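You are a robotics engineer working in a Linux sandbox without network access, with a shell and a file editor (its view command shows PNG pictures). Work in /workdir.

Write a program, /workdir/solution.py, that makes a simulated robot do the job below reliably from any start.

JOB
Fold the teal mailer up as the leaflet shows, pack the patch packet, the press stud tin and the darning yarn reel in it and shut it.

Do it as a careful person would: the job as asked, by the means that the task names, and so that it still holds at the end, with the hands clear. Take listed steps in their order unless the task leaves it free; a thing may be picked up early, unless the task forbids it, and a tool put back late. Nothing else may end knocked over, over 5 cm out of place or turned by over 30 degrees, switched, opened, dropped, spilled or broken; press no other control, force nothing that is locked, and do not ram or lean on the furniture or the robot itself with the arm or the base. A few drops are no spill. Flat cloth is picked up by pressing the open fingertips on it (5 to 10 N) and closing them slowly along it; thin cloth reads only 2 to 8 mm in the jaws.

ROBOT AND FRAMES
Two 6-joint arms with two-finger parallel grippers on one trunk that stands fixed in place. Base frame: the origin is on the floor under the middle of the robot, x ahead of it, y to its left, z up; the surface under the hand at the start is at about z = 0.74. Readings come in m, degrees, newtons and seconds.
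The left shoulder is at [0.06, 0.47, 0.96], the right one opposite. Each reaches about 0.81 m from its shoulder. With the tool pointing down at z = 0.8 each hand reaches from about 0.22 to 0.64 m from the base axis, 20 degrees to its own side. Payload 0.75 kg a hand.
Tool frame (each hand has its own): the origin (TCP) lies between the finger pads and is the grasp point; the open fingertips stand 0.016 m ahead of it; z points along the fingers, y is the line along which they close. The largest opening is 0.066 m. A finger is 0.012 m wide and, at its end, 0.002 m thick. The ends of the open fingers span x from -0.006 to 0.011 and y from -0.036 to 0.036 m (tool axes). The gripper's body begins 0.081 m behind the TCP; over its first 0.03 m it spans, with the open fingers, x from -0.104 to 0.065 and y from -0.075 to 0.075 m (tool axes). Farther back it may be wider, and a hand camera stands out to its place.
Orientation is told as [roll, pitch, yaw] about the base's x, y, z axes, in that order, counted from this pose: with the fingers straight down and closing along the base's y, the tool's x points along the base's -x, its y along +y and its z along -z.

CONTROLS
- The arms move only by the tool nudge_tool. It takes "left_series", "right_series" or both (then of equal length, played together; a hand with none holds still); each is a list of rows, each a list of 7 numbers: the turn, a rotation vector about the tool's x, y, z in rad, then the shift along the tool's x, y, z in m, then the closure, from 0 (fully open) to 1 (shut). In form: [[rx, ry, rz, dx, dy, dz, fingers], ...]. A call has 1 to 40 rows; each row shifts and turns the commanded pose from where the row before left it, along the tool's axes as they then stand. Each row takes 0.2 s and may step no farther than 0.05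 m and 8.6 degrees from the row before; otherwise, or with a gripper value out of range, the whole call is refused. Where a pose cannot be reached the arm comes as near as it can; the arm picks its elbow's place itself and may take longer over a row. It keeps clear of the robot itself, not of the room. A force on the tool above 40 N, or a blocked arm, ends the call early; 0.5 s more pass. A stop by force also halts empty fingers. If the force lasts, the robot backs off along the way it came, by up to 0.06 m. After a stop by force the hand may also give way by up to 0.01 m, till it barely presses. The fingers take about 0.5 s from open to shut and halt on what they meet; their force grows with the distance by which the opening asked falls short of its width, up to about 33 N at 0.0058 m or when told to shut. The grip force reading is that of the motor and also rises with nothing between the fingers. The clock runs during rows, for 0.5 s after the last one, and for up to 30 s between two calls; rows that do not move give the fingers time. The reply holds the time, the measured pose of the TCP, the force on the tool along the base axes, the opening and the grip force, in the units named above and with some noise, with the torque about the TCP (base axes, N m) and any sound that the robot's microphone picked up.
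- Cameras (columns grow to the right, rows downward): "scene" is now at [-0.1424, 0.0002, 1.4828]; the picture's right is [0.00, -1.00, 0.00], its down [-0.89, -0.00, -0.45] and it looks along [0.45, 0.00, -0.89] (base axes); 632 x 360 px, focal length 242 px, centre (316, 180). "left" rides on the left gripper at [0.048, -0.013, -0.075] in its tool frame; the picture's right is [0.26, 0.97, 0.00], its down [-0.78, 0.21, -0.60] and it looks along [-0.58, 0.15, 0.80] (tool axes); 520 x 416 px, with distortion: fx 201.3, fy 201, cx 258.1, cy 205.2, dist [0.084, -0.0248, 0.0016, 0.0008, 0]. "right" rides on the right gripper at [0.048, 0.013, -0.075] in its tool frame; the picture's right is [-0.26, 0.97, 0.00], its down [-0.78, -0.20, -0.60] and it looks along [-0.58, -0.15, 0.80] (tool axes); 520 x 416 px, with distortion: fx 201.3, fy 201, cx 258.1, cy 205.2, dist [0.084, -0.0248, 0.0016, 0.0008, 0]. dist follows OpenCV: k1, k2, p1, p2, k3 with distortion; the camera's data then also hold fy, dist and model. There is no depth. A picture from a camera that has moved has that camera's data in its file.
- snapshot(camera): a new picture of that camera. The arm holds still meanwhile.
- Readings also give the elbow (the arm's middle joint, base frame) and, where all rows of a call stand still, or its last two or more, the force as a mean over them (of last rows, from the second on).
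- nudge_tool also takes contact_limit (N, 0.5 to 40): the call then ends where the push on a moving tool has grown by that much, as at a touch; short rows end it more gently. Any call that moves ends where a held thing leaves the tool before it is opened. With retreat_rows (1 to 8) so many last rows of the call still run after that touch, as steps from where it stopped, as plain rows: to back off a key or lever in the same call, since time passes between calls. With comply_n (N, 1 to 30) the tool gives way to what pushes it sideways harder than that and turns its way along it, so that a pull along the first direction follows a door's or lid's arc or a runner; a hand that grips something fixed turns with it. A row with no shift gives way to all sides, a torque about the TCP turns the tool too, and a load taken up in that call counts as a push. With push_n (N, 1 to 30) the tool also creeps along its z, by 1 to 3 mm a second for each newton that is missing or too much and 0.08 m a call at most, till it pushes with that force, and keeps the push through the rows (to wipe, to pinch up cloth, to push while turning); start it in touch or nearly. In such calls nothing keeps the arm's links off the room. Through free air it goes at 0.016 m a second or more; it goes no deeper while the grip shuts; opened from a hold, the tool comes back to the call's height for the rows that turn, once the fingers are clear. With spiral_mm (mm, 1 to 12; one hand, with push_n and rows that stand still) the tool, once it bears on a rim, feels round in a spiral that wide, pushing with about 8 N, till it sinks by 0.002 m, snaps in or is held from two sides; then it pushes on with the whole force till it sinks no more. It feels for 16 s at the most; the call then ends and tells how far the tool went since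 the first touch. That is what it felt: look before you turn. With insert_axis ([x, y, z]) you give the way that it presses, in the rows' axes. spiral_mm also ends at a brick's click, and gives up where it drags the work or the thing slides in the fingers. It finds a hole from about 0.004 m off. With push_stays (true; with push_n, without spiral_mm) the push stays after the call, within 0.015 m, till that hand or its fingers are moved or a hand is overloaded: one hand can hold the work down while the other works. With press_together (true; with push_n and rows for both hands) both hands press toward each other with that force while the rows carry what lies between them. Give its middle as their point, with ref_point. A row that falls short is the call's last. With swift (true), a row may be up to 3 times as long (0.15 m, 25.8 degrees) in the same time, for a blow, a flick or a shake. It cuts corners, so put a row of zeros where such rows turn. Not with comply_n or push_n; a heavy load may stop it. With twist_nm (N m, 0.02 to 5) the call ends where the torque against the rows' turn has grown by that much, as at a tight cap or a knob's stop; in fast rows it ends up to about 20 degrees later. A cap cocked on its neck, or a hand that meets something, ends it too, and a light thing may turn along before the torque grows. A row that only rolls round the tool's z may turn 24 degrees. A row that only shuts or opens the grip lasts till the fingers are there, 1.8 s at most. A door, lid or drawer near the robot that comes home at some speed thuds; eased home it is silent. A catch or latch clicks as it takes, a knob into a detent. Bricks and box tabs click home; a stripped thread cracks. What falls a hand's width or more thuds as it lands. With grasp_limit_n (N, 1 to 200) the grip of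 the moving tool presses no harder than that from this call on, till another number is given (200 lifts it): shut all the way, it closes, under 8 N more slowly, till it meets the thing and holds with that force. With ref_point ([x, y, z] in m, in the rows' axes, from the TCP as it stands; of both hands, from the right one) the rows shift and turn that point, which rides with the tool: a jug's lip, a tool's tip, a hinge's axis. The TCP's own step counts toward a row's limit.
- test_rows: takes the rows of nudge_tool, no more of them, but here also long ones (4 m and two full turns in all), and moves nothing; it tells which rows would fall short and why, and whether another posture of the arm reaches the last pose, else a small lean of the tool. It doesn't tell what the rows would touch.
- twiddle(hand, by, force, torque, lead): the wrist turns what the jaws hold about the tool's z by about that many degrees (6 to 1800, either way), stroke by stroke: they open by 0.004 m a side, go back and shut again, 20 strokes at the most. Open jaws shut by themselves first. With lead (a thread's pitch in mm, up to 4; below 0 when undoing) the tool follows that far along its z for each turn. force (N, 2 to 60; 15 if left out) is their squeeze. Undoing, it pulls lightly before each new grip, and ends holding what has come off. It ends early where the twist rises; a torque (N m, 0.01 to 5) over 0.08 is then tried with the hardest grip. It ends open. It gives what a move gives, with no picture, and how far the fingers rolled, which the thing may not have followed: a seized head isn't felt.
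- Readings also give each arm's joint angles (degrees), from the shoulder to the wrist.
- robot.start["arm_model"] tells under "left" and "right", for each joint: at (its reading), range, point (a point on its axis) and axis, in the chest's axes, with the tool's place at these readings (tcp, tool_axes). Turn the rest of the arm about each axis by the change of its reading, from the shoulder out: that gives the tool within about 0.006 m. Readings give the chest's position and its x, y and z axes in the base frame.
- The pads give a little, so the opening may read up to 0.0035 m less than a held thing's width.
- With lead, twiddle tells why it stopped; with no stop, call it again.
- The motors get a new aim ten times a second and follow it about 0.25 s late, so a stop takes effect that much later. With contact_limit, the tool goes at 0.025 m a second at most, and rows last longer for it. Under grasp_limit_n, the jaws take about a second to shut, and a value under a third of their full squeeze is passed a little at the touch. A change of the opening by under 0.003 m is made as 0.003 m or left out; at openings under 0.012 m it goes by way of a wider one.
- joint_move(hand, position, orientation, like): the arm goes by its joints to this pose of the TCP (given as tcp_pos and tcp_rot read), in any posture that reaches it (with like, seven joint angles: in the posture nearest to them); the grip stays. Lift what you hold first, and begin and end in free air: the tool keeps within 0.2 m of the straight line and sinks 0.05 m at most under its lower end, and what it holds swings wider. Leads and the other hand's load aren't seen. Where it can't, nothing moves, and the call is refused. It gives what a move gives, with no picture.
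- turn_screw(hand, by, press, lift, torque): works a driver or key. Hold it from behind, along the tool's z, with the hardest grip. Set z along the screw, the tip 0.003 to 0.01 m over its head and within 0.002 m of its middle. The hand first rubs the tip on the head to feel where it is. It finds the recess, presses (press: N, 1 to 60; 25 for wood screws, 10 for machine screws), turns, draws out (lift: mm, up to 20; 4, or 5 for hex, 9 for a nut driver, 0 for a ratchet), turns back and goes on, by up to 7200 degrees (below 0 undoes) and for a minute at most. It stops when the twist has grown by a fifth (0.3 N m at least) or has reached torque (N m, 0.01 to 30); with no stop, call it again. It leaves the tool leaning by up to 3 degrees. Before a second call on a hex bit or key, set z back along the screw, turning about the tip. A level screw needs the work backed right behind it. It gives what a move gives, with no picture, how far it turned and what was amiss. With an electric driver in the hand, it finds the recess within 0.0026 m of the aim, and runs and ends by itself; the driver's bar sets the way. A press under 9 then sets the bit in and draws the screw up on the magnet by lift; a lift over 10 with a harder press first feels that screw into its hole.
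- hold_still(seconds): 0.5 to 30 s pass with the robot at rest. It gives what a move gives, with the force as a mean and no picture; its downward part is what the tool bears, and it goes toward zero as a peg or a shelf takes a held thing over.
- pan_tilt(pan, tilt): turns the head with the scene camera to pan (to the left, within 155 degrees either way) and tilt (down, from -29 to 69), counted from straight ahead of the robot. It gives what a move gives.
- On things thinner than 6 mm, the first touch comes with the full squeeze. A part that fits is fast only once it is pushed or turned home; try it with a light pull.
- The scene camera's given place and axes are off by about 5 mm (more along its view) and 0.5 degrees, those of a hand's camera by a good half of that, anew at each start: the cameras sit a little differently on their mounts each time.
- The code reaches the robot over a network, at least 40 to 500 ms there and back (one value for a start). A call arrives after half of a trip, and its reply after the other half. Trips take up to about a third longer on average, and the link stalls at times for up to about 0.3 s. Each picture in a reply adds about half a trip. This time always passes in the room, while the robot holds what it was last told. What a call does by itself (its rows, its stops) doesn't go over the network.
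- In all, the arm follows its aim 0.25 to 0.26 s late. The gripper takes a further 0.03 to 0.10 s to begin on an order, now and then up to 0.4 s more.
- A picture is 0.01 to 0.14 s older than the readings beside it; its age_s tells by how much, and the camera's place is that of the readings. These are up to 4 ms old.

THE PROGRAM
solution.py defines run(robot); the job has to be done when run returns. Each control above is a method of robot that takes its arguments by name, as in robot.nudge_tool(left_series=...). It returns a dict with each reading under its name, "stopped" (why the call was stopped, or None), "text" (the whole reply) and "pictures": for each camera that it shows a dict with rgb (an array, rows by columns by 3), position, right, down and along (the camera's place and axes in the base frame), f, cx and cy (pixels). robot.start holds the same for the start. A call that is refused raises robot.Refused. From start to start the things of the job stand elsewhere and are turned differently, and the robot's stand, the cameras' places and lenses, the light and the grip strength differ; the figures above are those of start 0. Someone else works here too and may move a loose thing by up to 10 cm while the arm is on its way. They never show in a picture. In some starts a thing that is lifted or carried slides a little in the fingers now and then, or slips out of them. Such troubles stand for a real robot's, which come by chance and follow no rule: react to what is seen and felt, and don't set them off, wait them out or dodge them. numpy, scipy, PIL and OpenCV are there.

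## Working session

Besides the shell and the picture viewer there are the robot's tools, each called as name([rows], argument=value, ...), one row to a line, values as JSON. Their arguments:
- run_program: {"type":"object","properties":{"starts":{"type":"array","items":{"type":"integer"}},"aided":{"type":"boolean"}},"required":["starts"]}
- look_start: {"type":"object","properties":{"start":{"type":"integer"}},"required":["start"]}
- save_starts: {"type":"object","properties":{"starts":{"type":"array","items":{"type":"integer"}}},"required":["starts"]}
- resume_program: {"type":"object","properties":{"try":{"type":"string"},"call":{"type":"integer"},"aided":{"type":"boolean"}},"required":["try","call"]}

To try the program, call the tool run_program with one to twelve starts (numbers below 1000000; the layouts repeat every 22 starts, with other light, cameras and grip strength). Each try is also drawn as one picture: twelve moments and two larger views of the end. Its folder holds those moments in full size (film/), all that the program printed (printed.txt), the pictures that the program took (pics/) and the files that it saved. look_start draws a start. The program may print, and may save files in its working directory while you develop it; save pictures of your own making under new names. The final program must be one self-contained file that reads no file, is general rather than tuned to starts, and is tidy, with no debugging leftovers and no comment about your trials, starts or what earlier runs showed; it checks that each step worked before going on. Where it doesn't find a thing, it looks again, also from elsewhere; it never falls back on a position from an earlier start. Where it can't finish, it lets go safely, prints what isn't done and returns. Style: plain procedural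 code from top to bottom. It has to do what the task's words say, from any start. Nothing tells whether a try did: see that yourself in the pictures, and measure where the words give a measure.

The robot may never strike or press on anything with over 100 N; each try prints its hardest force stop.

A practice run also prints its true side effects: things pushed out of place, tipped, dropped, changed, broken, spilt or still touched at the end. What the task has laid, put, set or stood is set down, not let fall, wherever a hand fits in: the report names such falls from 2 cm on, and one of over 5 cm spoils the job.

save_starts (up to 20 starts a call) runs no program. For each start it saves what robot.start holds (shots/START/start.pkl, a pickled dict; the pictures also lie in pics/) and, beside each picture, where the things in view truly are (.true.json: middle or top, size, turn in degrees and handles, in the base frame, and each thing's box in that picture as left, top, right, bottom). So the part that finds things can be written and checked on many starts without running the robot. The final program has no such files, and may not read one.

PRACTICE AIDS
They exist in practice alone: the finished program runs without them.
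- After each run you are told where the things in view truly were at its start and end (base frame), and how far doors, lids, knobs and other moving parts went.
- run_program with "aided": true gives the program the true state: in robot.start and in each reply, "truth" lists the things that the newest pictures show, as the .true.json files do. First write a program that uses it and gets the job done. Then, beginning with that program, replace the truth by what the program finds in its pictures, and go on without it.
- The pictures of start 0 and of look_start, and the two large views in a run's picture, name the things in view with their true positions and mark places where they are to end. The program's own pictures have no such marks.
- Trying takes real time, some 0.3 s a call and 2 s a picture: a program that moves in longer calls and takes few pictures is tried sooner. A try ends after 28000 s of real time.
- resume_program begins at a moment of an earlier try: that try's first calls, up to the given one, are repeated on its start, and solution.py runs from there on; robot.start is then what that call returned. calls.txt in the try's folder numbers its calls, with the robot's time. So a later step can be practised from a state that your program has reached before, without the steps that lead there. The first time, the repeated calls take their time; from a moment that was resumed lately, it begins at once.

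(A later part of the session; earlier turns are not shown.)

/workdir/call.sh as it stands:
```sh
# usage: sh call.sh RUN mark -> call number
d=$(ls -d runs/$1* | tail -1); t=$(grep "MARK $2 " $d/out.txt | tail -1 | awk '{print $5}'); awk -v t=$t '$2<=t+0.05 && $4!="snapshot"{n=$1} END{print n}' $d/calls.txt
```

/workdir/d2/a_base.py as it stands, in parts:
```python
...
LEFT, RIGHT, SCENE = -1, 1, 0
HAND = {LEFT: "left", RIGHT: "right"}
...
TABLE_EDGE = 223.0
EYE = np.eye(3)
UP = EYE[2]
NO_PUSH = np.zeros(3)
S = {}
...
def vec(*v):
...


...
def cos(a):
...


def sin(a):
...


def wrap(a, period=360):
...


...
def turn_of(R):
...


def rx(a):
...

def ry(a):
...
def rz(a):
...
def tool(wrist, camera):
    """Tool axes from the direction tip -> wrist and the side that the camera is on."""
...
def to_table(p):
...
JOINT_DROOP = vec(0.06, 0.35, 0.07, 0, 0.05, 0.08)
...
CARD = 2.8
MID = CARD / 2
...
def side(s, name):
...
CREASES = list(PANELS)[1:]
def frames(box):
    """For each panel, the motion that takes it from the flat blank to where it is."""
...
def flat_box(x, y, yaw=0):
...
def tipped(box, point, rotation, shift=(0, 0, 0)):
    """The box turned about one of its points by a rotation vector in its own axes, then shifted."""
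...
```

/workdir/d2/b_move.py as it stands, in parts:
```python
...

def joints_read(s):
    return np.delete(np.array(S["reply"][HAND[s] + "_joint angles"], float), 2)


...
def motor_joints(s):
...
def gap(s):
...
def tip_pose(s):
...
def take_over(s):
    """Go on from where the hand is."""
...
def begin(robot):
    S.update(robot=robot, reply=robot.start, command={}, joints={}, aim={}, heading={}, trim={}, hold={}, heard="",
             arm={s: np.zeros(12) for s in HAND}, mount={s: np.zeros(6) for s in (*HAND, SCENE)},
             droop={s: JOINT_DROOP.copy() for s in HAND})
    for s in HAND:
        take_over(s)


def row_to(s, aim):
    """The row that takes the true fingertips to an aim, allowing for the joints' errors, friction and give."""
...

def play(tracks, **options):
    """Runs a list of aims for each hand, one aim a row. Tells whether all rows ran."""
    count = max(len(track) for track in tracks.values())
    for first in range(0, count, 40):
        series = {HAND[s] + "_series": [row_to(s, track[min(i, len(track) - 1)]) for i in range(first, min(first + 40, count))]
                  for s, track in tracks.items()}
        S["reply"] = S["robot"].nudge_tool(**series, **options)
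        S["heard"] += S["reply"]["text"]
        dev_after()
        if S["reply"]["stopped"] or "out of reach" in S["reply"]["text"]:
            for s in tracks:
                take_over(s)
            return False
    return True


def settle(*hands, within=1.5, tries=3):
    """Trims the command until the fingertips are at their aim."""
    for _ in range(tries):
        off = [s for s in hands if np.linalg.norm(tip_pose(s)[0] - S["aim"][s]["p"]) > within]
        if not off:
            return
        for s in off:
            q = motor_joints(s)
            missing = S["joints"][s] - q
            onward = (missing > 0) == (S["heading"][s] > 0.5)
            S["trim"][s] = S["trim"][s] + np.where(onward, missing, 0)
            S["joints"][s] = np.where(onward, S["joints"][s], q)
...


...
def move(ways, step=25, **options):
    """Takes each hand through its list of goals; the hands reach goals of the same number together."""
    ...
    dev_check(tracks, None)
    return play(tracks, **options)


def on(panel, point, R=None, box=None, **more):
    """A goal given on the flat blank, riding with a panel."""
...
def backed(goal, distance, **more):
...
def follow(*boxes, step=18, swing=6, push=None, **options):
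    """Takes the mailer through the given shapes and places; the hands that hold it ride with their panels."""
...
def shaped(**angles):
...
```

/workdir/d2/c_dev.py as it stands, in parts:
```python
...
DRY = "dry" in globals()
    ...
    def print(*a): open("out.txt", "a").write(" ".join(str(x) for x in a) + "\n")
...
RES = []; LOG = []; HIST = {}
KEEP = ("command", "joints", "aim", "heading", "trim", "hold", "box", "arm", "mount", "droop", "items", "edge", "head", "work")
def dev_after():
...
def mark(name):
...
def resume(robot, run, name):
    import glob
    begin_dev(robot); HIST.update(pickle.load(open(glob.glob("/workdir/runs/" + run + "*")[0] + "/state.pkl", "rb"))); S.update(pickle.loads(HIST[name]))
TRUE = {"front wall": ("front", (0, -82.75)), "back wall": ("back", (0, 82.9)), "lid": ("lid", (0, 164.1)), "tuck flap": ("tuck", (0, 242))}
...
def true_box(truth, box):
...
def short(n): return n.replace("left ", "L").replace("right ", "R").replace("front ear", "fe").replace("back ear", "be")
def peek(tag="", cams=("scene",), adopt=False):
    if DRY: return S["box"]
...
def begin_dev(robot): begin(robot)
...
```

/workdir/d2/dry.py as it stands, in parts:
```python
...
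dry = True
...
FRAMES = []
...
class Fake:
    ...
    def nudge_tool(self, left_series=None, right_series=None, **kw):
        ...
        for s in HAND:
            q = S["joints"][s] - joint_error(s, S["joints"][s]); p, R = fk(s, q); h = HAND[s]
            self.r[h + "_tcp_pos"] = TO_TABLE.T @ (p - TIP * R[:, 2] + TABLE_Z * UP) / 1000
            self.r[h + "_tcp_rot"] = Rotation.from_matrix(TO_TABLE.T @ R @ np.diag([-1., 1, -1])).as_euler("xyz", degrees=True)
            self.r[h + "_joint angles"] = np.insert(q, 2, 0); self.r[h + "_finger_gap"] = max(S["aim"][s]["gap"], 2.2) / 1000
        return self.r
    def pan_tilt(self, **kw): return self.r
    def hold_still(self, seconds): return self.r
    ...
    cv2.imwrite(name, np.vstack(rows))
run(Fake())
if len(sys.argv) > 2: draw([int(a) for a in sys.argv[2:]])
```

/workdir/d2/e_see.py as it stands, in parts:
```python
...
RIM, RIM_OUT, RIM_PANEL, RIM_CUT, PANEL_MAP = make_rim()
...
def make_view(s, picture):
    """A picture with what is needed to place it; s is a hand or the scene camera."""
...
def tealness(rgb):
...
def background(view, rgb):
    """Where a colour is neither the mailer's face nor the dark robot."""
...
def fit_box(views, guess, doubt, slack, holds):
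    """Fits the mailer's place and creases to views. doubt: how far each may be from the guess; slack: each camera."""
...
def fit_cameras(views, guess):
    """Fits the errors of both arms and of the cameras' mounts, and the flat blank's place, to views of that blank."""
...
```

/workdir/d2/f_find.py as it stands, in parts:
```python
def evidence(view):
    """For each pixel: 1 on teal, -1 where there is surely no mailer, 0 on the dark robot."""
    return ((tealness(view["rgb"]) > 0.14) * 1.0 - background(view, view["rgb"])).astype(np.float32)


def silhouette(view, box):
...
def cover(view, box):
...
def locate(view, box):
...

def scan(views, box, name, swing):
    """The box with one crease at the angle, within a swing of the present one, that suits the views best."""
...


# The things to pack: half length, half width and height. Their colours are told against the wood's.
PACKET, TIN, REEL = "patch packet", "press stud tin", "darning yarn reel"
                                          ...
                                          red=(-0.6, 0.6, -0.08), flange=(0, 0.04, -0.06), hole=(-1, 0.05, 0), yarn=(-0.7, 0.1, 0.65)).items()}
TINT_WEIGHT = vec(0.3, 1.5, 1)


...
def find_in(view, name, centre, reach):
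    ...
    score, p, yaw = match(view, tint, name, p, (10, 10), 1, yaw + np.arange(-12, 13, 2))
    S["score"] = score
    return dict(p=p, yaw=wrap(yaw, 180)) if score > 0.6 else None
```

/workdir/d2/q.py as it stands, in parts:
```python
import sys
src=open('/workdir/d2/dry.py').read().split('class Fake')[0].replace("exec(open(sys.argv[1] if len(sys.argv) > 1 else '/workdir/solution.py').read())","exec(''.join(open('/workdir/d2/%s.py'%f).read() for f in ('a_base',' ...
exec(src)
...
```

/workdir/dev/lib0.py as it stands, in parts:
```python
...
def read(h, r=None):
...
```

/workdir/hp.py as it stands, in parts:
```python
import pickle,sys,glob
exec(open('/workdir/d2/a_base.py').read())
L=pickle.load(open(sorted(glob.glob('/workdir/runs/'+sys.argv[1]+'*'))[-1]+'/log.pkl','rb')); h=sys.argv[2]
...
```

View /workdir/runs/034_start6/film.png

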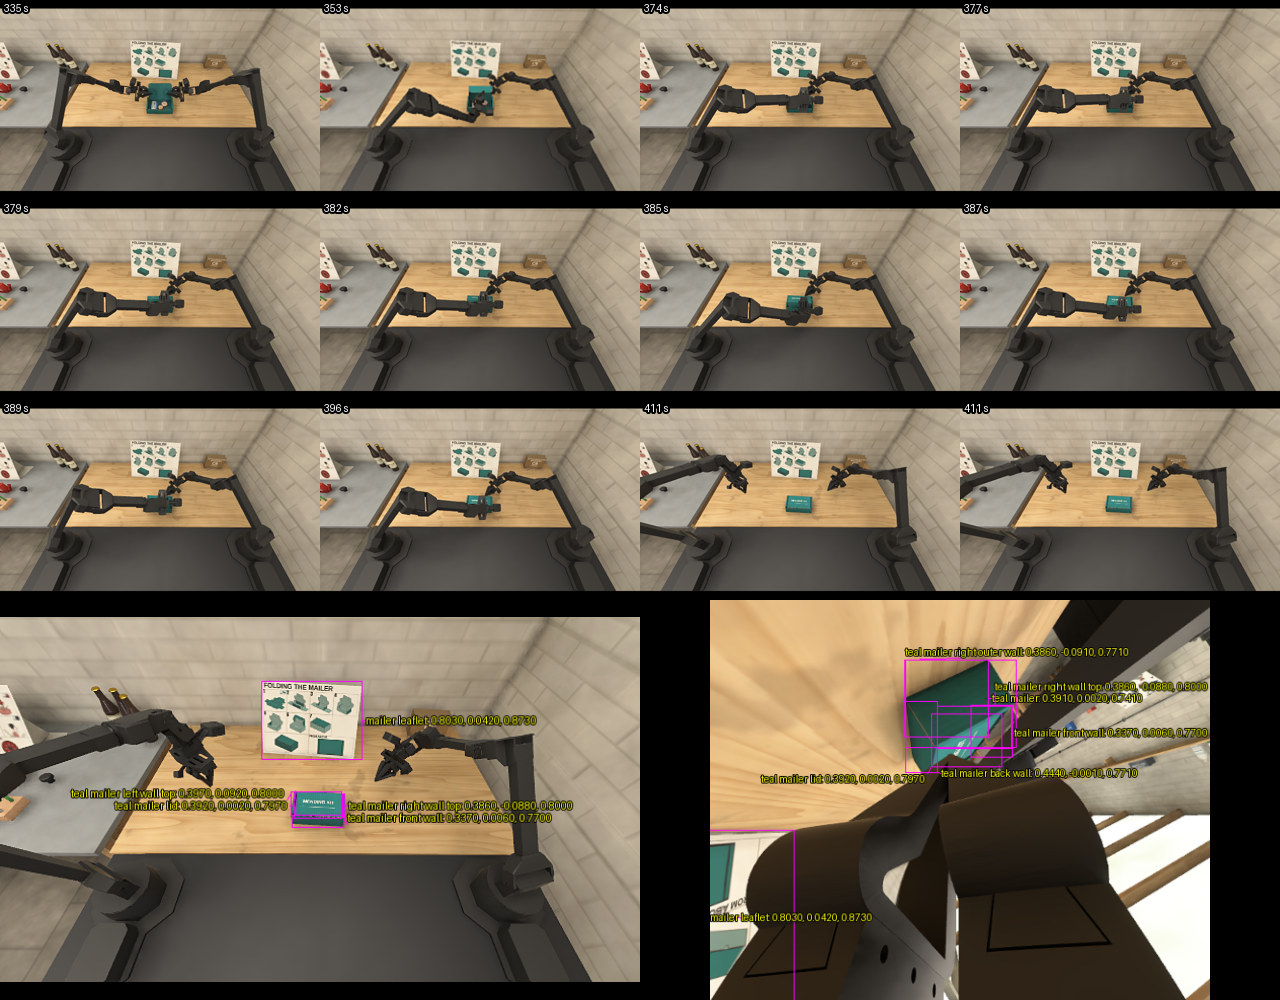

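```bash
cd /workdir
python3 - <<'E'
import re
p='/workdir/d2/b_move.py'; s=open(p).read()
old=s[s.index('def play('):s.index('def settle(')]
new='''def play(tracks, **options):
    """Runs a list of aims for each hand, one aim a row."""
    count, done = max(len(track) for track in tracks.values()), 0
    while done < count:
        rows = range(done, min(done + 40, count))
        series = {HAND[s] + "_series": [row_to(s, track[min(i, len(track) - 1)]) for i in rows] for s, track in tracks.items()}
        S["reply"] = reply = S["robot"].nudge_tool(**series, **options)
        S["heard"] += reply["text"]
        dev_after()
        if reply["stopped"] or "out of reach" in reply["text"]:
            for s in tracks:
                take_over(s)
            require("left the tool" in reply["text"], "a move was cut short")
        check_grips()
        done += int(re.search(r"stopped in row (\\d+)", reply["text"])[1]) if reply["stopped"] else len(rows)


def check_grips():
    for s, width in S["held width"].items():
        require(gap(s) > 0.4 * width, "the %s hand lost its grip" % HAND[s])


def wait(seconds):
    S["reply"] = S["robot"].hold_still(seconds=seconds)


'''
s=s.replace(old,new)
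s=s.replace('''hold={}, heard="",''','''hold={}, heard="", things={},''').replace('''droop={s: JOINT_DROOP.copy() for s in HAND})
''','''droop={s: JOINT_DROOP.copy() for s in HAND}, doubt=dict.fromkeys(CREASES, 0.5), widths={}, fresh=set())
''').replace('S["held width"]','S["widths"]')
s=s.replace('    return play(tracks, **options)','    play(tracks, **options)')
s=s.replace('''def joints_read(s):''','''def require(good, trouble):
    if not good:
        raise RuntimeError(trouble)


def joints_read(s):''')
open(p,'w').write(s)
p='/workdir/d2/a_base.py'; s=open(p).read()
s='import re\n\n'+s
open(p,'w').write(s)
p='/workdir/d2/f_find.py'; s=open(p).read()
old=s[s.index('def scan('):s.index('# The things to pack')]
new='''def likeness(view, box):
    """The teal area, less the background's, in square mm, within the box's silhouette."""
    return (silhouette(view, box) * evidence(view)).sum() * (np.linalg.norm(box["p"] - view["c"]) / view["f"][0]) ** 2


def likeliest(views, boxes, guess):
    """The box that suits the views best; the guess stands unless another is clearly better."""
    return max([guess, *boxes], key=lambda box: sum(likeness(view, box) for view in views) + 60 * (box is guess))


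'''
s=s.replace(old,new)
s=s.replace('''    return ((tealness(view["rgb"]) > 0.14) * 1.0 - background(view, view["rgb"])).astype(np.float32)''','''    if "evidence" not in view:
        view["evidence"] = ((tealness(view["rgb"]) > 0.14) * 1.0 - background(view, view["rgb"])).astype(np.float32)
    return view["evidence"]''')
s=s.replace('''    S["score"] = score
    return dict(p=p, yaw=wrap(yaw, 180)) if score > 0.6 else None''','''    dev_note("find", name, view["s"], round(score, 2), p, yaw)
    return dict(p=p, yaw=wrap(yaw, 180)) if score > LEAST_SCORE[name] else None''')
s=s.replace('''TINT_WEIGHT = vec(0.3, 1.5, 1)''','''TINT_WEIGHT = vec(0.3, 1.5, 1)
LEAST_SCORE = {PACKET: 0.68, TIN: 0.5, REEL: 0.62}''')
open(p,'w').write(s)
E
cat > d2/g_look.py <<'E'


# ---------------------------------------------------------------- looking

SURVEY = [((60, 290, 190), (0.35, -0.7, 0.6), (1, 0, 0)), ((110, 450, 130), (0.42, 0, 0.9), (1, 0, 0)),
          ((50, 440, 70), (0.72, 0.45, 0.53), (0.2, -0.3, -1)), ((150, 340, 70), (0.87, 0.06, 0.48), (0, 0, -1)),
          ((180, 380, 70), (0.82, 0, 0.57), (0, -1, 0)), ((80, 370, 80), (0, -0.47, 0.88), (0, -1, 0)),
          ((230, 470, 110), (0, -0.33, 0.95), (0.8, 0.6, 0)), ((200, 400, 130), (0, -0.33, 0.95), (0, 1, 0)),
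          ((40, 270, 70), (0.3, 0.42, 1), (0, 1, 0))]


def snap(s):
    camera = HAND.get(s, "scene")
    S["reply"] = S["robot"].snapshot(camera=camera)
    dev_snap(s)
    return make_view(s, S["reply"]["pictures"][camera])


def parked(s):
    return dict(p=vec(300 * s, 330, 240), R=tool((0.15 * s, 0, 1), (0.6 * s, -0.8, 0)), push=NO_PUSH, wrist=1)


def calibrate():
    """Both hands look at the flat blank from many sides, which tells how far the arms and cameras err."""
    views = [snap(SCENE)]
    S["box"] = locate(views[0], flat_box(0, 350))
    require(cover(views[0], S["box"]) > 0.8, "the flat mailer is not in sight")
    for s in HAND:
        mirror, sags = vec(s, 1, 1), []
        for p, wrist, camera in SURVEY:
            move({s: [dict(p=mirror * p, R=tool(mirror * wrist, mirror * camera), wrist=1), {}]})
            views.append(snap(s))
            sags.append(motor_joints(s) - S["joints"][s])
        S["droop"][s] = S["droop"][s] + np.mean(sags, 0)
        move({s: [parked(s)]})
    views.append(snap(SCENE))
    require(cover(views[-1], S["box"]) > cover(views[0], S["box"]) - 0.04, "the mailer moved during the survey")
    S["box"], support = fit_cameras(views, S["box"])
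    dev_calibrated(support)
    for s in HAND:
        take_over(s)
    require(np.median(support) > 0.7, "the survey's pictures do not agree")


def levelled(box):
    return dict(box, p=vec(*box["p"][:2], 0), R=rz(yaw_of(box)))


def yaw_of(box):
    return np.degrees(np.arctan2(box["R"][1, 0], box["R"][0, 0]))


def look(*hands, seek=(), others=()):
    """Updates the mailer's place and creases from the scene camera and these hands'. seek: creases that may be far off."""
    if dev_dry(): return
    views = [snap(s) for s in (SCENE, *hands)]
    box, doubt = S["box"], (5, 5, 2, 2, 2, 3)
    if box["p"][2] > 12:
        box, doubt = likeliest(views, others, box), (5, 5, 5, 4, 4, 4)
    elif not S["hold"]:
        box, doubt = levelled(box), (5, 5, 0.5, 0.5, 0.5, 3)
        elsewhere = locate(views[0], box)
        if likeness(views[0], elsewhere) > 1.1 * likeness(views[0], box):
            box = elsewhere
    for name in seek:
        box = likeliest(views, [dict(box, **{name: a}) for a in np.arange(-20, 170, 5.0)], box)
    holds = [(hold, tip_pose(s), vec(3, 3, 1, 2, 2, 3) if s in S["fresh"] else vec(1.5, 1.5, 1, 1.5, 1.5, 1.5)) for s, hold in S["hold"].items()]
    slack = [np.repeat((0.5, 0.03) if view["s"] == SCENE else (0.7, 0.15), 3) for view in views]
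    dev_before(box, doubt, holds)
    S["box"], sigma, support = fit_box(views, box, [*doubt, *(S["doubt"][name] for name in CREASES)], slack, holds)
    dev_looked(views, sigma, support)
    for s in S["fresh"] & set(S["hold"]):
        note_hold(s)
    S["fresh"].clear()


def note_hold(s):
    panel = S["hold"][s][0]
    p0, R0 = frames(S["box"])[panel]
    p, R = tip_pose(s)
    S["hold"][s] = (panel, R0.T @ (p - p0), R0.T @ R)


def find(name):
    """Seeks a thing all over the table: with the scene camera, then with a hand's from several places."""
    if dev_dry(): return S["things"].setdefault(name, dict(p={PACKET: vec(-274, 523, 0), TIN: vec(311, 378, 0), REEL: vec(221, 505, 0)}[name], yaw=18))
    thing, s = find_in(snap(SCENE), name, vec(0, 440, 0), (480, 220)), PACKER[name]
    for x, y in ((300, 360), (300, 500), (160, 560)):
        if thing is None:
            move({s: [dict(p=vec(x * s, y, 170), R=FROM_ABOVE, wrist=1), {}]})
            thing = find_in(snap(s), name, vec(x * s, y, 0), (130, 110))
    require(thing, "the %s is not in sight" % name)
    S["things"][name] = thing
    return thing
E
cat > d2/h_steps.py <<'E'


# ---------------------------------------------------------------- gripping the mailer

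HOME = 378


def lid_grip(s):
    return "lid", vec(64 * s, 154, MID), tool((s * cos(20), sin(20), 0), (0, -1, 0))


def wall_grip(s, lean=37, x=25):
    return "front", vec(x * s, -76, MID), tool((s * sin(lean), -cos(lean), 0), (s, 0, 0))


def pinch(grips, distance, opening, via=None):
    """Each hand comes to its grip along its fingers, looks from close by and takes the card."""
    move({s: [*(via or {}).get(s, ()), backed(on(*grip), distance, gap=opening, wrist=1)] for s, grip in grips.items()})
    for _ in range(3):
        expected = {s: on(*grip)["p"] for s, grip in grips.items()}
        look(*grips)
        if all(np.linalg.norm(on(*grip)["p"] - expected[s]) < 12 for s, grip in grips.items()):
            break
        move({s: [backed(on(*grip), distance)] for s, grip in grips.items()})
    move({s: [backed(on(*grip), 0.6 * distance), on(*grip)] for s, grip in grips.items()})
    settle(*grips, within=3, tries=1)
    move({s: [dict(gap=0, rows=4), dict(rows=2)] for s in grips})
    require(all(1 < gap(s) < 5 for s in grips), "the fingers missed the card")
    S["hold"].update(grips)
    S["widths"].update(dict.fromkeys(grips, 2))
    S["fresh"].update(grips)
    look(*grips)


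def let_go(hands, distance, opening):
    for s in hands:
        del S["hold"][s], S["widths"][s]
    move({s: [dict(gap=opening, rows=3, push=NO_PUSH), {}, backed(S["aim"][s], distance, gap=opening, push=NO_PUSH)] for s in hands})


def bent(angles, doubt=4):
    S["box"] = dict(S["box"], **angles)
    S["doubt"].update(dict.fromkeys(angles, doubt))


# ---------------------------------------------------------------- front and back walls

def drag(y):
    """Two fingertips on the base slide the mailer until it lies square in the middle, at this distance."""
    def spots(box, z, **more):
        return {s: on("base", (70 * s, 0, z), tool((0.3 * s, -0.05, 1), (0.6 * s, -0.8, 0)), box=box, **more) for s in HAND}

    goal = flat_box(0, y)
    for _ in range(6):
        move({s: [g] for s, g in spots(S["box"], 60, gap=0, wrist=1).items()})
        expected = S["box"]["p"]
        look(LEFT, RIGHT)
        box = S["box"]
        if abs(box["p"][0]) < 8 and abs(box["p"][1] - y) < 2.5 and abs(yaw_of(box)) < 1.5:
            return
        if np.linalg.norm(box["p"] - expected) > 20:
            continue
        stages = [spots(box, 12), spots(box, 1, rows=2), spots(box, 1, rows=2, push=-6 * UP)]
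        move({s: [g[s] for g in stages] for s in HAND})
        slips = {s: (tip_pose(s)[0] - S["aim"][s]["p"]) * (1, 1, 0) for s in HAND}
        move({s: [dict(g, p=g["p"] + slips[s]), {}] for s, g in spots(goal, 1).items()}, step=10)
        slide_up(*HAND)
        S["box"] = dict(box, p=goal["p"], R=goal["R"])
        move({s: [dict(p=S["aim"][s]["p"] + 3 * UP, rows=2, push=NO_PUSH), dict(p=S["aim"][s]["p"] + 20 * UP)] for s in HAND})
    require(False, "the mailer does not come to lie square")


def slide_up(*hands):
    """Pulls on until the pressed fingertips have come the last millimetres along the table."""
    aims = {s: S["aim"][s]["p"] for s in hands}
    for _ in range(2):
        missing = {s: (aims[s] - tip_pose(s)[0]) * (1, 1, 0) for s in hands}
        if max(map(np.linalg.norm, missing.values())) > 1.5:
            move({s: [dict(p=S["aim"][s]["p"] + 0.8 * missing[s], rows=2)] for s in hands})


def take_by_lid():
    """The right hand presses the front wall down over the table's edge, so the lid rises for the left hand."""
    drag(TABLE_EDGE + 68)
    flat = S["box"]
    R = tool((0.3, 0.42, 1), (0, 1, 0))
    press = lambda z, **more: on("base", (35, -103, z), R, box=flat, **more)
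    raised = lambda a: tipped(flat, (0, TABLE_EDGE - flat["p"][1], 0), (a, 0, 0))
    ready = backed(on(*lid_grip(LEFT), box=raised(28)), 90, gap=66, wrist=1)
    move({RIGHT: [on("base", (110, 20, 100)), on("base", (60, -40, 100), R, wrist=1), press(25)],
          LEFT: [on("base", (-150, 60, 150)), ready]})
    settle(RIGHT)
    move({RIGHT: [press(4, rows=3), press(-12, rows=5)]})
    S["box"] = raised(28)
    look(LEFT, others=[raised(a) for a in range(0, 46, 3)])
    require(S["box"]["p"][2] > 22, "the lid did not rise")
    pinch({LEFT: lid_grip(LEFT)}, 70, 66)
    move({RIGHT: [press(10, rows=3), on("base", (45, -95, 50), box=flat), on("base", (130, -60, 190), box=flat), parked(RIGHT)]})


def raise_walls():
    """One hand on the lid and one on the front wall fold the back wall far over, so that it stays upright."""
    home = dict(S["box"], p=vec(0, HOME, 0), R=EYE)
    pitched = lambda y, z, a, x=0, **angles: dict(home, p=vec(x, y, z), R=rx(-a), **angles)
    follow(tipped(home, (0, -110, 0), (22, 0, 0), (-10, -70, 34)), pitched(325, 145, 0, -30), pitched(345, 200, 25, -30))
    bent({name: S["box"][name] for name in ("front", "back", "lid")}, 3)
    grip = wall_grip(RIGHT, 21, 64)
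    pinch({RIGHT: grip}, 70, 66, via={RIGHT: [dict(on(*grip), p=vec(170, 250, 320), wrist=1)]})
    mark("both")
    follow(pitched(360, 160, 32, -20, front=6, back=50), pitched(HOME, 110, 46, front=10, back=120), pitched(HOME, 110, 46, front=10, back=154, lid=-8))
    dev_peek()
    follow(pitched(HOME, 110, 46, front=14, back=164, lid=-14), pitched(HOME, 110, 46, front=14, back=178, lid=-28))
    wait(6)
    dev_peek()
    follow(pitched(HOME, 80, 25, front=40, back=95), pitched(HOME, 25, 5, front=80, back=90), pitched(HOME, 6, 0, front=89, back=90))
    bent({side(s, "back ear"): -8 for s in HAND}, 6)
    look(LEFT, RIGHT)
    for s in HAND:
        note_hold(s)
    follow(shaped(p=vec(0, HOME, 1), R=EYE, front=92, back=90, lid=0))
    let_go([LEFT], 80, 60)
    look(LEFT)
    require(S["box"]["back"] > 78, "the back wall does not stay up")


def square_up():
    """The hand on the front wall stands it upright and sets the mailer down level."""
    level = shaped(p=vec(0, HOME, 1), R=EYE, front=91)
    follow(dict(level, p=vec(0, HOME, 5)), level)
    settle(*S["hold"], within=2.5, tries=1)
    look()


def swap(s):
    """The free hand s takes the front wall and the other lets it go."""
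    grip = wall_grip(s)
    pinch({s: grip}, 60, 36, via={s: [backed(on(*grip), 110, wrist=1)]})
    let_go([-s], 70, 30)
    move({-s: [on("base", (-200 * s, -60, 170))]})
    square_up()


# ---------------------------------------------------------------- ears and side walls

def finger(point, R, opening, other, **more):
    """A goal that puts one fingertip at a point of the mailer, with the second finger toward the side given."""
    half = R[:, 1] * np.sign(R[:, 1] @ other) * opening / 2
    return on("base", vec(*point) + half, R, gap=opening, **more)


def fold_ear(s, wall):
    """Pushes an ear round its crease with one finger and squeezes it toward its wall."""
    f = 1 if wall == "back" else -1
    name = side(s, wall + " ear")
    R = tool((s * sin(61), -0.06 * f, cos(61)), (0, -0.04, -1))
    at = lambda x, y, opening, **more: finger((s * x, f * y, 33), R, opening, (0, f, 0), **more)
    ready = at(122, 84, 0)
    move({s: [dict(ready, p=ready["p"] + vec(70 * s, 0, 45), wrist=1), ready, at(124, 56, 0), at(120, 38, 0), at(108, 26, 10), at(92, 20, 30),
              at(75, 22, 40), at(62, 30, 32), at(58, 42, 15, rows=2)]})
    wait(3.5)
    dev_peek()
    loose = at(66, 28, 34)["p"]
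    move({s: [at(66, 28, 34), dict(p=loose + vec(22 * s, 0, 36)), dict(p=loose + vec(110 * s, 0, 55))]})
    bent({name: 93}, 6)
    look(s, seek=[name])
    require(78 < S["box"][name] < 112, "the %s does not stay folded" % name)


def leaning(s, a):
    """Tool axes for the work on a side wall: leaning outward by a, and back from the lid when nearly upright."""
    return ry(s * a) @ rx(np.interp(a, (0, 10, 30), (28, 14, 0))) @ tool((0, 0, 1), (0, -1, 0))


def roll_wall(s):
    """Gets a finger under a side panel, curls it over the ears and squeezes it down inside."""
    level = dict(S["box"])
    rolled = dict(tipped(level, (-93.3 * s, 0, 0), (0, -14 * s, 0)), **{side(-s, "outer"): level[side(-s, "outer")] or 14})
    at = lambda x, z, a, opening, **more: finger((s * x, np.interp(z, (30, 80), (2, -12)), z), leaning(s, a), opening, (s, 0, 0), **more)
    ready, under = at(250, 50, 55, 0, wrist=1), at(185, 38, 55, 0)
    arc = [at(165, 62, 48, 0), at(135, 80, 30, 0), at(102, 84, 10, 20), at(78, 73, 0, 36), at(68, 62, 0, 40), at(63, 45, 0, 42), at(62, 18, 0, 40)]
    move({s: [dict(ready, p=ready["p"] + 60 * UP)]})
    follow(rolled)
    move({s: [ready, under]})
    dev_peek()
    follow(level)
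    move({s: arc}, step=12)
    dev_peek()
    move({s: [at(68, 22, 0, 32, rows=2), at(76, 27, 0, 21, rows=3), at(82, 32, 0, 13, rows=3), at(86.5, 35, 0, 7, rows=3), dict(rows=2)]})
    squeezed = gap(s)
    dev_note("gap", squeezed)
    dev_peek()
    bent({side(s, "outer"): 90, side(s, "top"): 80, side(s, "inner"): 100}, 2)
    move({s: [at(84, 28, 0, 12, rows=3), at(76, 28, 0, 28, rows=2), at(76, 80, 0, 28), at(85, 85, 20, 0)]})
    look(s)
    require(5 < squeezed < 12, "the %s inner wall did not come down" % HAND[s])


def lock_wall(s):
    """Presses on the rolled wall's inner ridge until its tabs click into their slots."""
    press = lambda z, **more: on("base", (68 * s, 0, z), leaning(s, 52), gap=0, **more)
    S["heard"] = ""
    move({s: [press(70), press(57, rows=2), press(57, push=-16 * UP, rows=4), dict(rows=2)]})
    dev_peek()
    move({s: [press(60, push=NO_PUSH, rows=2), on("base", (110 * s, 0, 110))]})
    dev_note("click", "click" in S["heard"])
    bent({side(s, "outer"): 90, side(s, "top"): 84, side(s, "inner"): 95, side(s, "front ear"): 90, side(s, "back ear"): 90}, 0.5)
    bent({"front": 89, "back": 89}, 1.5)
    look(s)


# ---------------------------------------------------------------- the things

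PACKER = {PACKET: LEFT, TIN: RIGHT, REEL: RIGHT}
BERTH = {PACKET: (-41, 6), TIN: (38, 19), REEL: (5, -19)}
FROM_ABOVE = rx(19) @ tool((0, 0, 1), (0, 1, 0))


def grip_of(name):
    """The tool's axes and the fingertips' height for a thing; the hand leans away from the tray's nearer wall."""
    return rx(0.42 * BERTH[name][1]) @ FROM_ABOVE, SIZE[name][2] / 2 - 2


def pick_up(name):
    s, width = PACKER[name], 2 * SIZE[name][1]
    R, z = grip_of(name)
    over = lambda thing, up, **more: dict(more, p=thing["p"] + (z + up) * UP, R=rz(thing["yaw"] if name == PACKET else 0) @ R)
    for _ in range(5):
        thing = find(name)
        move({s: [over(thing, 110, gap=66, wrist=1), over(thing, 40), {}]})
        near = thing if dev_dry() else find_in(snap(s), name, thing["p"], (30, 30))
        if near:
            move({s: [over(near, 30), over(near, 0, rows=3)]})
            settle(s, within=2, tries=1)
            move({s: [dict(gap=0, rows=5), dict(rows=2)]}, grasp_limit_n=10)
            dev_note(name, "gap", gap(s))
            dev_peek()
            if dev_dry() or abs(gap(s) + 1.3 - width) < 4:
                S["widths"][s] = width
                return
        move({s: [dict(gap=66, rows=3), dict(p=S["aim"][s]["p"] + 80 * UP), parked(s)]}, grasp_limit_n=200)
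    require(False, "the %s could not be picked up" % name)


def set_down(name, way_in, way_out):
    s = PACKER[name]
    move({s: way_in[:-1]})
    move({s: [dict(way_in[-1], rows=4), dict(rows=2)]})
    dev_peek()
    move({s: [dict(gap=S["widths"].pop(s) + 6, rows=4), *way_out]}, grasp_limit_n=200)


def in_the_way(p, radius):
    """Whether a thing there would be met by the blank on its way to the table's edge, or by the later work."""
    box = S["box"]
    if abs(p[0]) < 240 + radius and p[1] < HOME + 85 + radius or abs(p[0]) < 150 + radius:
        return True
    for u in np.linspace(0, 1, 6):
        rim = RIM @ rz(u * yaw_of(box)).T + u * box["p"] + (1 - u) * vec(0, TABLE_EDGE + 68, 0)
        if np.linalg.norm((rim - p)[:, :2], axis=1).min() < radius + 10:
            return True
    return False


def make_room():
    for name in SIZE:
        find(name)
    for name, s in PACKER.items():
        radius, here = np.hypot(*SIZE[name][:2]) if name == PACKET else SIZE[name][0], S["things"][name]["p"]
        if in_the_way(here, radius):
            spots = sorted((vec(x * s, y, 0) for x in range(200, 400, 10) for y in range(300, 560, 10)), key=lambda p: np.linalg.norm(p - here))
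            others = [thing["p"] for other, thing in S["things"].items() if other != name]
            spot = next(p for p in spots if all(np.linalg.norm(p - q) > 85 for q in others) and not in_the_way(p, radius + 12))
            pick_up(name)
            R, z = grip_of(name)
            at = lambda up: dict(p=spot + (z + up) * UP, R=R)
            set_down(name, [dict(p=S["aim"][s]["p"] + 40 * UP), at(40), at(12), at(0)], [at(60), parked(s)])
            S["things"][name] = dict(p=spot, yaw=0)


def pack(name):
    s, (x, y) = PACKER[name], BERTH[name]
    R, z = grip_of(name)
    pick_up(name)
    put = lambda up, dy=0: on("base", (x, y + dy, CARD + z + up), R)
    here = S["aim"][s]["p"]
    beside = on("base", (230 * s, -20, z + 45), R, wrist=1)
    move({s: [dict(p=here + 45 * UP), dict(p=vec(s * max(abs(here[0]), 240), here[1], z + 45)), beside]})
    look()
    set_down(name, [on("base", (190 * s, -20, z + 85), R), put(85, -20), put(25, -3), put(0)], [put(30, -3), put(85, -20), on("base", (240 * s, -20, 120))])
    look()


# ---------------------------------------------------------------- the lid

def crease_wings():
    """Both hands pinch the lid's wings and bend them inward, first together, then each far over."""
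    grips = {s: (side(s, "wing"), vec(107 * s, 176, MID), tool((s * cos(65), sin(65), 0), (s, 0, 0))) for s in HAND}
    pinch(grips, 60, 40)
    wings = lambda left, right: shaped(**{"left wing": left, "right wing": right})
    for shape in (wings(55, 55), wings(106, 55), wings(55, 106)):
        follow(shape, push={s: (-2 * s, 0, 0) for s in HAND})
        wait(2.5)
        dev_peek()
    follow(wings(62, 62))
    let_go(HAND, 50, 16)
    bent({side(s, "wing"): 58 for s in HAND}, 8)
    look(LEFT, RIGHT)


def squeeze_wings():
    """With one finger behind the lid, the other folds each wing nearly flat, so that it stays square."""
    def at(s, angle, opening, d=34, **more):
        point = vec(s * (82.5 + d * cos(angle)), 175, MID + d * sin(angle) - opening / 2)
        return on("lid", point, tool((s * cos(8), sin(8), 0), (0, -1, 0)), gap=opening, **more)

    move({s: [backed(at(s, 50, 54), 45, wrist=1), at(s, 50, 54), at(s, 70, 54, rows=2), at(s, 90, 54, rows=2), at(s, 110, 50, rows=2),
              at(s, 130, 38, rows=2)] for s in HAND})
    dev_peek()
    move({s: [at(s, 145, 24, 36, rows=2), at(s, 160, 14, 36, rows=2)] for s in HAND})
    wait(3.5)
    dev_peek()
    move({s: [at(s, 135, 34, rows=2), at(s, 95, 48, rows=2), backed(at(s, 90, 48), 60)] for s in HAND})
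    bent({side(s, "wing"): 95 for s in HAND}, 6)
    look(LEFT, RIGHT)
    require(all(S["box"][side(s, "wing")] > 82 for s in HAND), "the wings do not stay folded")


def backstop(x, y, z, **more):
    return on("base", (x, y, z), tool((0.72, 0.45, 0.53), (0.2, -0.3, -1)), gap=0, **more)


def crease_tuck():
    """The right hand backs the tray while the left pinches the tuck flap and bends it."""
    move({RIGHT: [backstop(170, 85, 110, wrist=1), backstop(34, 72, 50), backstop(34, 59, 50, rows=2)]})
    grip = "tuck", vec(30, 250, MID), tool((-cos(68), sin(68), 0), (-1, 0, 0))
    pinch({LEFT: grip}, 40, 40, via={LEFT: [on("base", (-170, 40, 220)), backed(on(*grip), 50, gap=40, wrist=1)]})
    follow(shaped(lid=6, tuck=30), shaped(lid=4, tuck=70), shaped(lid=1, tuck=99), push={LEFT: (0, 0, -2)})
    wait(3)
    dev_peek()
    follow(shaped(lid=10, tuck=60))
    let_go([LEFT], 45, 24)
    bent({"tuck": 58, "lid": 8}, 6)
    look(LEFT, RIGHT)


def on_tuck(lid, angle, opening, d=27, **more):
    """A goal with one fingertip on the tuck flap, bent to this angle, and the other behind the lid."""
    R = rx(-14) @ rz(np.interp(lid, (15, 40), (20, -4))) @ tool((0, 1, 0), (-1, 0, 0))
    first = vec(15, 216.4 + d * cos(angle), MID + d * sin(angle))
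    return on("lid", first - R[:, 1] * np.sign(R[2, 1]) * opening / 2, R, box=shaped(lid=lid), gap=opening, **more)


def tuck_in():
    """Holds the tuck flap bent inward and swings the lid down until the flap is behind the front wall."""
    lid, start = S["box"]["lid"], S["box"]["tuck"] - 12
    move({LEFT: [backed(on_tuck(lid, start, 50), 30, wrist=1), on_tuck(lid, start, 50), on_tuck(lid + 3, 75, 50, rows=2),
                 on_tuck(15, 100, 42, rows=3), on_tuck(20, 114, 31, rows=3)]})
    settle(LEFT)
    dev_peek()
    for lids in ((30, 40, 50), (58,), (69,)):
        move({LEFT: [on_tuck(lid, 116, 30, rows=2) for lid in lids]})
        settle(LEFT)
        dev_peek()


def press_lid():
    """Eases the lid on with the outer finger, then presses it home with both."""
    R = rx(38) @ tool((0, 0, 1), (-1, 0, 0))

    def at(lid, r, h, opening, **more):
        outer = on("lid", (15, 111.8 + r, -h), box=shaped(lid=lid))["p"]
        return dict(more, R=R, gap=opening, p=outer + R[:, 1] * np.sign(-R[1, 1]) * opening / 2)

    move({LEFT: [at(70, 90, 0, 50, rows=3), at(80, 90, 0, 50, rows=2), at(80, 90, 25, 50), at(80, 90, 25, 0, rows=3)]})
    dev_peek()
    move({LEFT: [at(80, 92, 0, 0), at(92, 92, 0, 0, rows=4, push=-5 * UP)]})
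    wait(4)
    dev_peek()
    move({LEFT: [at(90, 92, 60, 0, push=NO_PUSH), parked(LEFT)], RIGHT: [on("base", (50, 75, 48)), on("base", (190, 80, 110)), parked(RIGHT)]})
    bent({"lid": 90, "tuck": 90, "left wing": 90, "right wing": 90})
    look(seek=["lid"])
    require(S["box"]["lid"] > 84, "the lid does not stay shut")
E
cat > d2/z_run.py <<'E'


# ---------------------------------------------------------------- the job

def get_ready():
    move({s: [dict(parked(s), gap=66)] for s in HAND})
    S["reply"] = S["robot"].pan_tilt(pan=0, tilt=52)
    calibrate()


def ears(s):
    fold_ear(s, "back")
    fold_ear(s, "front")


def wall(s):
    roll_wall(s)
    lock_wall(s)


def put_down():
    let_go([RIGHT], 70, 30)
    move({s: [on("base", (220 * s, -40, 150)), parked(s)] for s in HAND})
    look()


STEPS = [("cal", get_ready), ("room", make_room), ("lid", take_by_lid), ("walls", raise_walls), ("sq1", square_up), ("lears", lambda: ears(LEFT)),
         ("swap1", lambda: swap(LEFT)), ("rears", lambda: ears(RIGHT)), ("sq2", square_up), ("rwall", lambda: wall(RIGHT)), ("swap2", lambda: swap(RIGHT)),
         ("lwall", lambda: wall(LEFT)), ("tray", put_down), ("packet", lambda: pack(PACKET)), ("tin", lambda: pack(TIN)), ("reel", lambda: pack(REEL)),
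         ("creased", crease_wings), ("wings", squeeze_wings), ("tuck", crease_tuck), ("entered", tuck_in), ("shut", press_lid)]
FROM = None


def run(robot):
    begin(robot)
    steps = STEPS
    if FROM:
        resume(robot, *FROM)
        steps = STEPS[[n for n, _ in STEPS].index(FROM[1]) + 1:]
    try:
        for name, step in steps:
            step()
            mark(name)
    except RuntimeError as trouble:
        print("TROUBLE", name, trouble)
        dev_peek()
        mark("trouble")
    except Exception:
        import traceback
        print(traceback.format_exc())
        mark("crash")
E
python3 - <<'E'
p='/workdir/d2/c_dev.py'; s=open(p).read()
s=s.replace('KEEP = ("command", "joints", "aim", "heading", "trim", "hold", "box", "arm", "mount", "droop", "items", "edge", "head", "work")','KEEP = ("command", "joints", "aim", "heading", "trim", "hold", "box", "arm", "mount", "droop", "things", "doubt", "widths", "fresh", "gauge", "truebox", "trueitems")')
s=s.replace('begin_dev(robot); HIST','HIST')
s=s[:s.index('def peek(')]+'''def dev_dry(): return DRY
def dev_note(*a):
    if not DRY: print("   .", *a)
def where():
    import inspect
    f = [f for f in inspect.stack() if not f.function.startswith("dev_") and f.function not in ("where", "look", "snap")]
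    return f[0].function + ("<" + f[1].function if f[0].function in ("pinch", "square_up") else "")
SNAPS = []
def dev_snap(s):
    r = S["reply"]; SNAPS.append(dict(s=s, t=r["t"], reply={k: v for k, v in r.items() if k not in ("pictures", "arm_model")}))
    if "truth" in r: dev_truth(r["truth"])
def dev_truth(truth):
    box = true_box(truth, S.get("truebox") or flat_box(0, 350)); S["seen"] = S.get("seen", set()) | set(box.pop("seen", [])); S["truebox"] = box
    for t in truth:
        if t["name"] in SIZE:
            p = to_table(t["centre"]); old = S.setdefault("trueitems", {}).get(t["name"]); S["trueitems"][t["name"]] = (p, t["yaw"], t["tilt"])
            if old is None or np.linalg.norm(old[0] - p) > 3: print("   ITEM", t["name"], gauged(dict(p=p, R=EYE))["p"], t["yaw"], t["tilt"], "t", S["reply"]["t"])
def gauged(box):
    p, R = S.get("gauge", (np.zeros(3), EYE)); return dict(box, p=p + R @ box["p"], R=R @ box["R"])
def dev_calibrated(support):
    LOG.append(dict(tag="cal", snaps=SNAPS[:], box=S["box"], arm=dict(S["arm"]), mount=dict(S["mount"]))); SNAPS.clear()
    print("cal support", np.array(support).round(2) * 100, "droop", {s: S["droop"][s].round(2).tolist() for s in HAND})
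    if "truebox" in S:
        t = S["truebox"]; R = rz(yaw_of(S["box"]) - yaw_of(t)); S["gauge"] = ((S["box"]["p"] - R @ t["p"]) * (1, 1, 0), R)
        print("   true", t["p"], round(yaw_of(t), 1), "gauge", S["box"]["p"] - t["p"], round(yaw_of(S["box"]) - yaw_of(t), 2))
def shape_text(box, seen=None):
    plain = lambda k: abs(box[k]) < 1.5 or (S["doubt"][k] <= 0.5 and abs(S["box"][k]) > 50 and abs(box[k] - S["box"][k]) < 4)
    return "p %s r %s " % (box["p"], turn_of(box["R"])) + " ".join("%s=%.0f%s" % (short(k), box[k], "" if seen is None or k in seen else "?") for k in CREASES if not plain(k))
def hold_text(box):
    out = ""
    for s, hold in S["hold"].items():
        p0, R0 = frames(box)[hold[0]]; p, R = tip_pose(s)
        out += " | %s dp %s dr %s err %s" % (HAND[s][0].upper(), (R0.T @ (p - p0) - hold[1]).round(), turn_of(R0.T @ R @ hold[2].T).round(), (p - S["aim"][s]["p"]).round())
    return out
def dev_before(box, doubt, holds): S["before"] = dict(guess=box, doubt=[*doubt, *(S["doubt"][k] for k in CREASES)], holds=holds, prior=S["box"])
def dev_looked(views, sigma, support):
    box = S["box"]; e = dict(S["before"], tag=where(), snaps=SNAPS[-len(views):], box=box, arm=dict(S["arm"]), mount=dict(S["mount"]), hold=dict(S["hold"]), sigma=sigma); SNAPS.clear(); seen = S.pop("seen", set())
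    if "truth" in S["reply"]:
        t = e["true"] = gauged(S["truebox"]); e["seen"] = seen
        print("#%d" % len(LOG), e["tag"], "t%d" % S["reply"]["t"], shape_text(t, seen), "ERR", box["p"] - t["p"], turn_of(box["R"] @ t["R"].T), " ".join("%s%+.0f" % (short(k), box[k] - t[k]) for k in CREASES if abs(box[k] - t[k]) > 3 and k in seen), "n", support)
    else: print("#%d" % len(LOG), e["tag"], "t%d" % S["reply"]["t"], "EST", shape_text(box), "n", support, "cover %.2f" % cover(views[0], box))
    LOG.append(e)
def dev_peek(*cams):
    if DRY or "truth" not in S["robot"].start: return
    for s in (SCENE, *cams): snap(s)
    t = gauged(S["truebox"]); seen = S.pop("seen", set())
    print("#%d" % len(LOG), "(" + where() + ")", "t%d" % S["reply"]["t"], shape_text(t, seen), hold_text(t))
    LOG.append(dict(tag=where(), snaps=SNAPS[-1 - len(cams):], true=t, seen=seen, box=S["box"], arm=dict(S["arm"]), mount=dict(S["mount"]), hold=dict(S["hold"]))); SNAPS.clear()
'''
open(p,'w').write(s)
p='/workdir/d2/dry.py'; s=open(p).read()
s=s.replace('q = S["joints"][s] - joint_error(s, S["joints"][s]); p, R','q = S["joints"][s]; p, R').replace('max(S["aim"][s]["gap"], 2.2) / 1000','max(S["aim"][s]["gap"], S["widths"].get(s, 2.2)) / 1000')
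s=s.replace('run(Fake())','''def calibrate(): S["box"] = flat_box(20, 360, 15)
run(Fake())
pickle.dump(FRAMES, open('/workdir/dev/frames.pkl', 'wb'))''')
open(p,'w').write(s)
E
cat > mk.sh <<'E'
# sh mk.sh [RUN mark] -> solution.py (dev build)
cat d2/a_base.py d2/b_move.py d2/c_dev.py d2/e_see.py d2/f_find.py d2/g_look.py d2/h_steps.py d2/z_run.py > solution.py
[ -n "$1" ] && echo "FROM = ('$1', '$2')" >> solution.py && sh call.sh $1 $2
true
E
sh mk.sh; OMP_NUM_THREADS=1 python3 d2/dry.py
```

```text
== cal 2
== room 2
  f21-26 drag:978 Lfing=-2(base@3) Rfing=-2(base@3)
  f27-36 drag:980 Lfing=-2(Louter@6) Rfing=-2(base@0)
  f37-39 drag:983 Lfing=-1(base@0) Rfing=-1(base@0)
  f42-72 take_by_lid:1004 Rplat=3
  f73-80 take_by_lid:1007 Rfing=-5(front@7) Rtable=24 Rplat=3
  f86-91 pinch:941 Lfing=0(lid@3)
  f92-123 take_by_lid:1012 Rbody=6(cam/base@0) Rplat=3
== lid 34
  f124-135 raise_walls:1019 boxz=-3(front) Lfing=0(Lwing@1) Ljoint=4(q1=63@11)
  f161-166 pinch:941 Rfing=0(Rfe@3)
== both 46
  f167-189 raise_walls:1024 Lbody=6(cam/Linner@22) Lfing=0(Lwing@14) Ljoint=4(q1=63@0) Rfing=0(Rfe@8)
  f190-191 raise_walls:1026 Lbody=-11(cam/Linner@1) Lfing=0(Lwing@1) Rfing=0(Rfe@0)
  f192-204 raise_walls:1029 Lbody=1(cam/Linner@0) Lfing=0(Lwing@7) Rfing=0(Rfe@0)
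  f205-205 raise_walls:1034 Lfing=0(Lwing@0) Rfing=0(Rfe@0)
== walls 60
  f214-215 square_up:1043 Rfing=0(Rfe@0)
== sq1 61
  f216-232 fold_ear:1072 Lbody=3(rail/Lwing@16) Lfing=-8(Lbe@16) Ltable=20
  f233-239 fold_ear:1077 Lbody=9(rail/Lwing@0) Lfing=-5(Lbe@0) Ltable=20
  f240-258 fold_ear:1072 Lbody=12(cam/Linner@18) Lfing=-7(Lfe@14) Ltable=20 Ljoint=7(q5=-162@9)
  f259-265 fold_ear:1077 Lbody=13(cam/Linner@0) Lfing=4(Lfe@0) Ltable=21
== lears 74
  f273-275 pinch:939 hands=17(@2)
  f276-281 pinch:941 hands=17(@0) Lfing=0(front@3)
  f282-288 let_go:952 hands=17(@0) Rfing=4(front@0)
== swap1 85
  f297-317 fold_ear:1072 Rbody=3(rail/Rwing@20) Rfing=-8(Rbe@20) Rtable=20
  f318-324 fold_ear:1077 Rbody=9(rail/Rwing@0) Rfing=-5(Rbe@0) Rtable=20
  f325-343 fold_ear:1072 Rbody=12(cam/Rinner@18) Rfing=-7(Rfe@14) Rtable=20 Rjoint=7(q5=-162@9)
  f344-350 fold_ear:1077 Rbody=13(cam/Rinner@0) Rfing=4(Rfe@0) Rtable=21
== rears 99
== sq2 100
  f378-397 roll_wall:1100 hands=18(@16) Rbody=12(bump/Rwing@19) Rfing=3(front@19)
  f398-410 roll_wall:1102 hands=21(@2) Rbody=12(bump/lid@4) Rfing=-0(Rfe@10)
  f411-422 roll_wall:1107 hands=22(@7) Rbody=12(bump/tuck@2) Rfing=-0(Router@0)
  f423-435 lock_wall:1116 Rfing=-1(Rinner@6)
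  f436-440 lock_wall:1118 Rfing=0(Rinner@0)
== rwall 125
  f457-459 pinch:939 hands=21(@2) Rfing=0(Rtop@2)
  f460-465 pinch:941 hands=21(@0) Rfing=-0(Rtop@2)
  f466-472 let_go:952 hands=21(@0) Lfing=2(front@0)
  f480-481 square_up:1043 Rfing=-0(Rinner@0)
== swap2 138
  f495-497 roll_wall:1096 Rfing=-0(Rinner@0)
  f504-506 roll_wall:1099 Rfing=-0(Rinner@1)
  f507-526 roll_wall:1100 hands=18(@16) Lbody=15(bump/Lwing@19) Lfing=3(front@19)
  f527-539 roll_wall:1102 hands=21(@2) Lbody=15(bump/Lwing@0) Lfing=-0(Lbe@10)
  f540-551 roll_wall:1107 hands=22(@7) Lbody=15(bump/lid@2) Lfing=-0(Louter@0)
  f552-564 lock_wall:1116 Lfing=-1(Linner@6)
  f565-569 lock_wall:1118 Lfing=0(Linner@0)
== lwall 163
  f570-576 let_go:952 Rfing=-1(Rinner@2)
== tray 169
  f650-655 set_down:1161 Lbody=16(cam/lid@3)
  f656-673 set_down:1163 Lbody=16(cam/lid@0) Lfing=-0(Ltop@3)
== packet 191
  f718-730 set_down:1160 Rbody=16(cam/lid@12)
  f731-736 set_down:1161 Rbody=15(cam/lid@3)
  f737-754 set_down:1163 Rbody=15(cam/lid@0) Rfing=-0(Rinner@3)
== tin 213
== reel 232
  f842-847 pinch:941 Lfing=0(Lwing@3) Rfing=0(Rwing@3)
  f858-866 crease_wings:1215 hands=24(@8) Lbody=13(rail/tuck@8)
  f867-875 crease_wings:1215 hands=23(@7) Rbody=13(rail/tuck@8)
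  f884-889 let_go:952 Lfing=1(Lwing@0) Rfing=1(Rwing@0)
== creased 252
  f890-921 squeeze_wings:1230 Lfing=-8(Lwing@31) Rfing=-7(Rwing@29)
  f922-925 squeeze_wings:1233 Lfing=-8(Lwing@3) Rfing=-9(Rwing@3)
  f926-932 squeeze_wings:1236 Lfing=-8(Lwing@0) Rfing=-9(Rwing@0)
== wings 263
  f933-947 crease_tuck:1248 Rbody=14(rail/lid@14) Rfing=0(back@14) Rjoint=4(q1=63@12)
  f948-965 pinch:932 Lreach=9
  f966-967 pinch:939 hands=23(@1) Lreach=11
  f968-973 pinch:941 hands=23(@0) Lfing=0(tuck@3) Lreach=12
  f974-992 crease_tuck:1251 Lbody=10(rail/front@18) Lplat=-2
  f993-998 crease_tuck:1254 Lplat=19
  f999-1004 let_go:952 Lfing=3(tuck@0)
== tuck 283
  f1005-1031 tuck_in:1270 Lfing=-8(tuck@24) Lreach=8
  f1032-1037 tuck_in:1275 Lfing=-9(tuck@2)
== entered 293
  f1042-1050 press_lid:1288 Lplat=16
  f1057-1085 press_lid:1293 Rjoint=5(q1=62@2)
== shut 304
```

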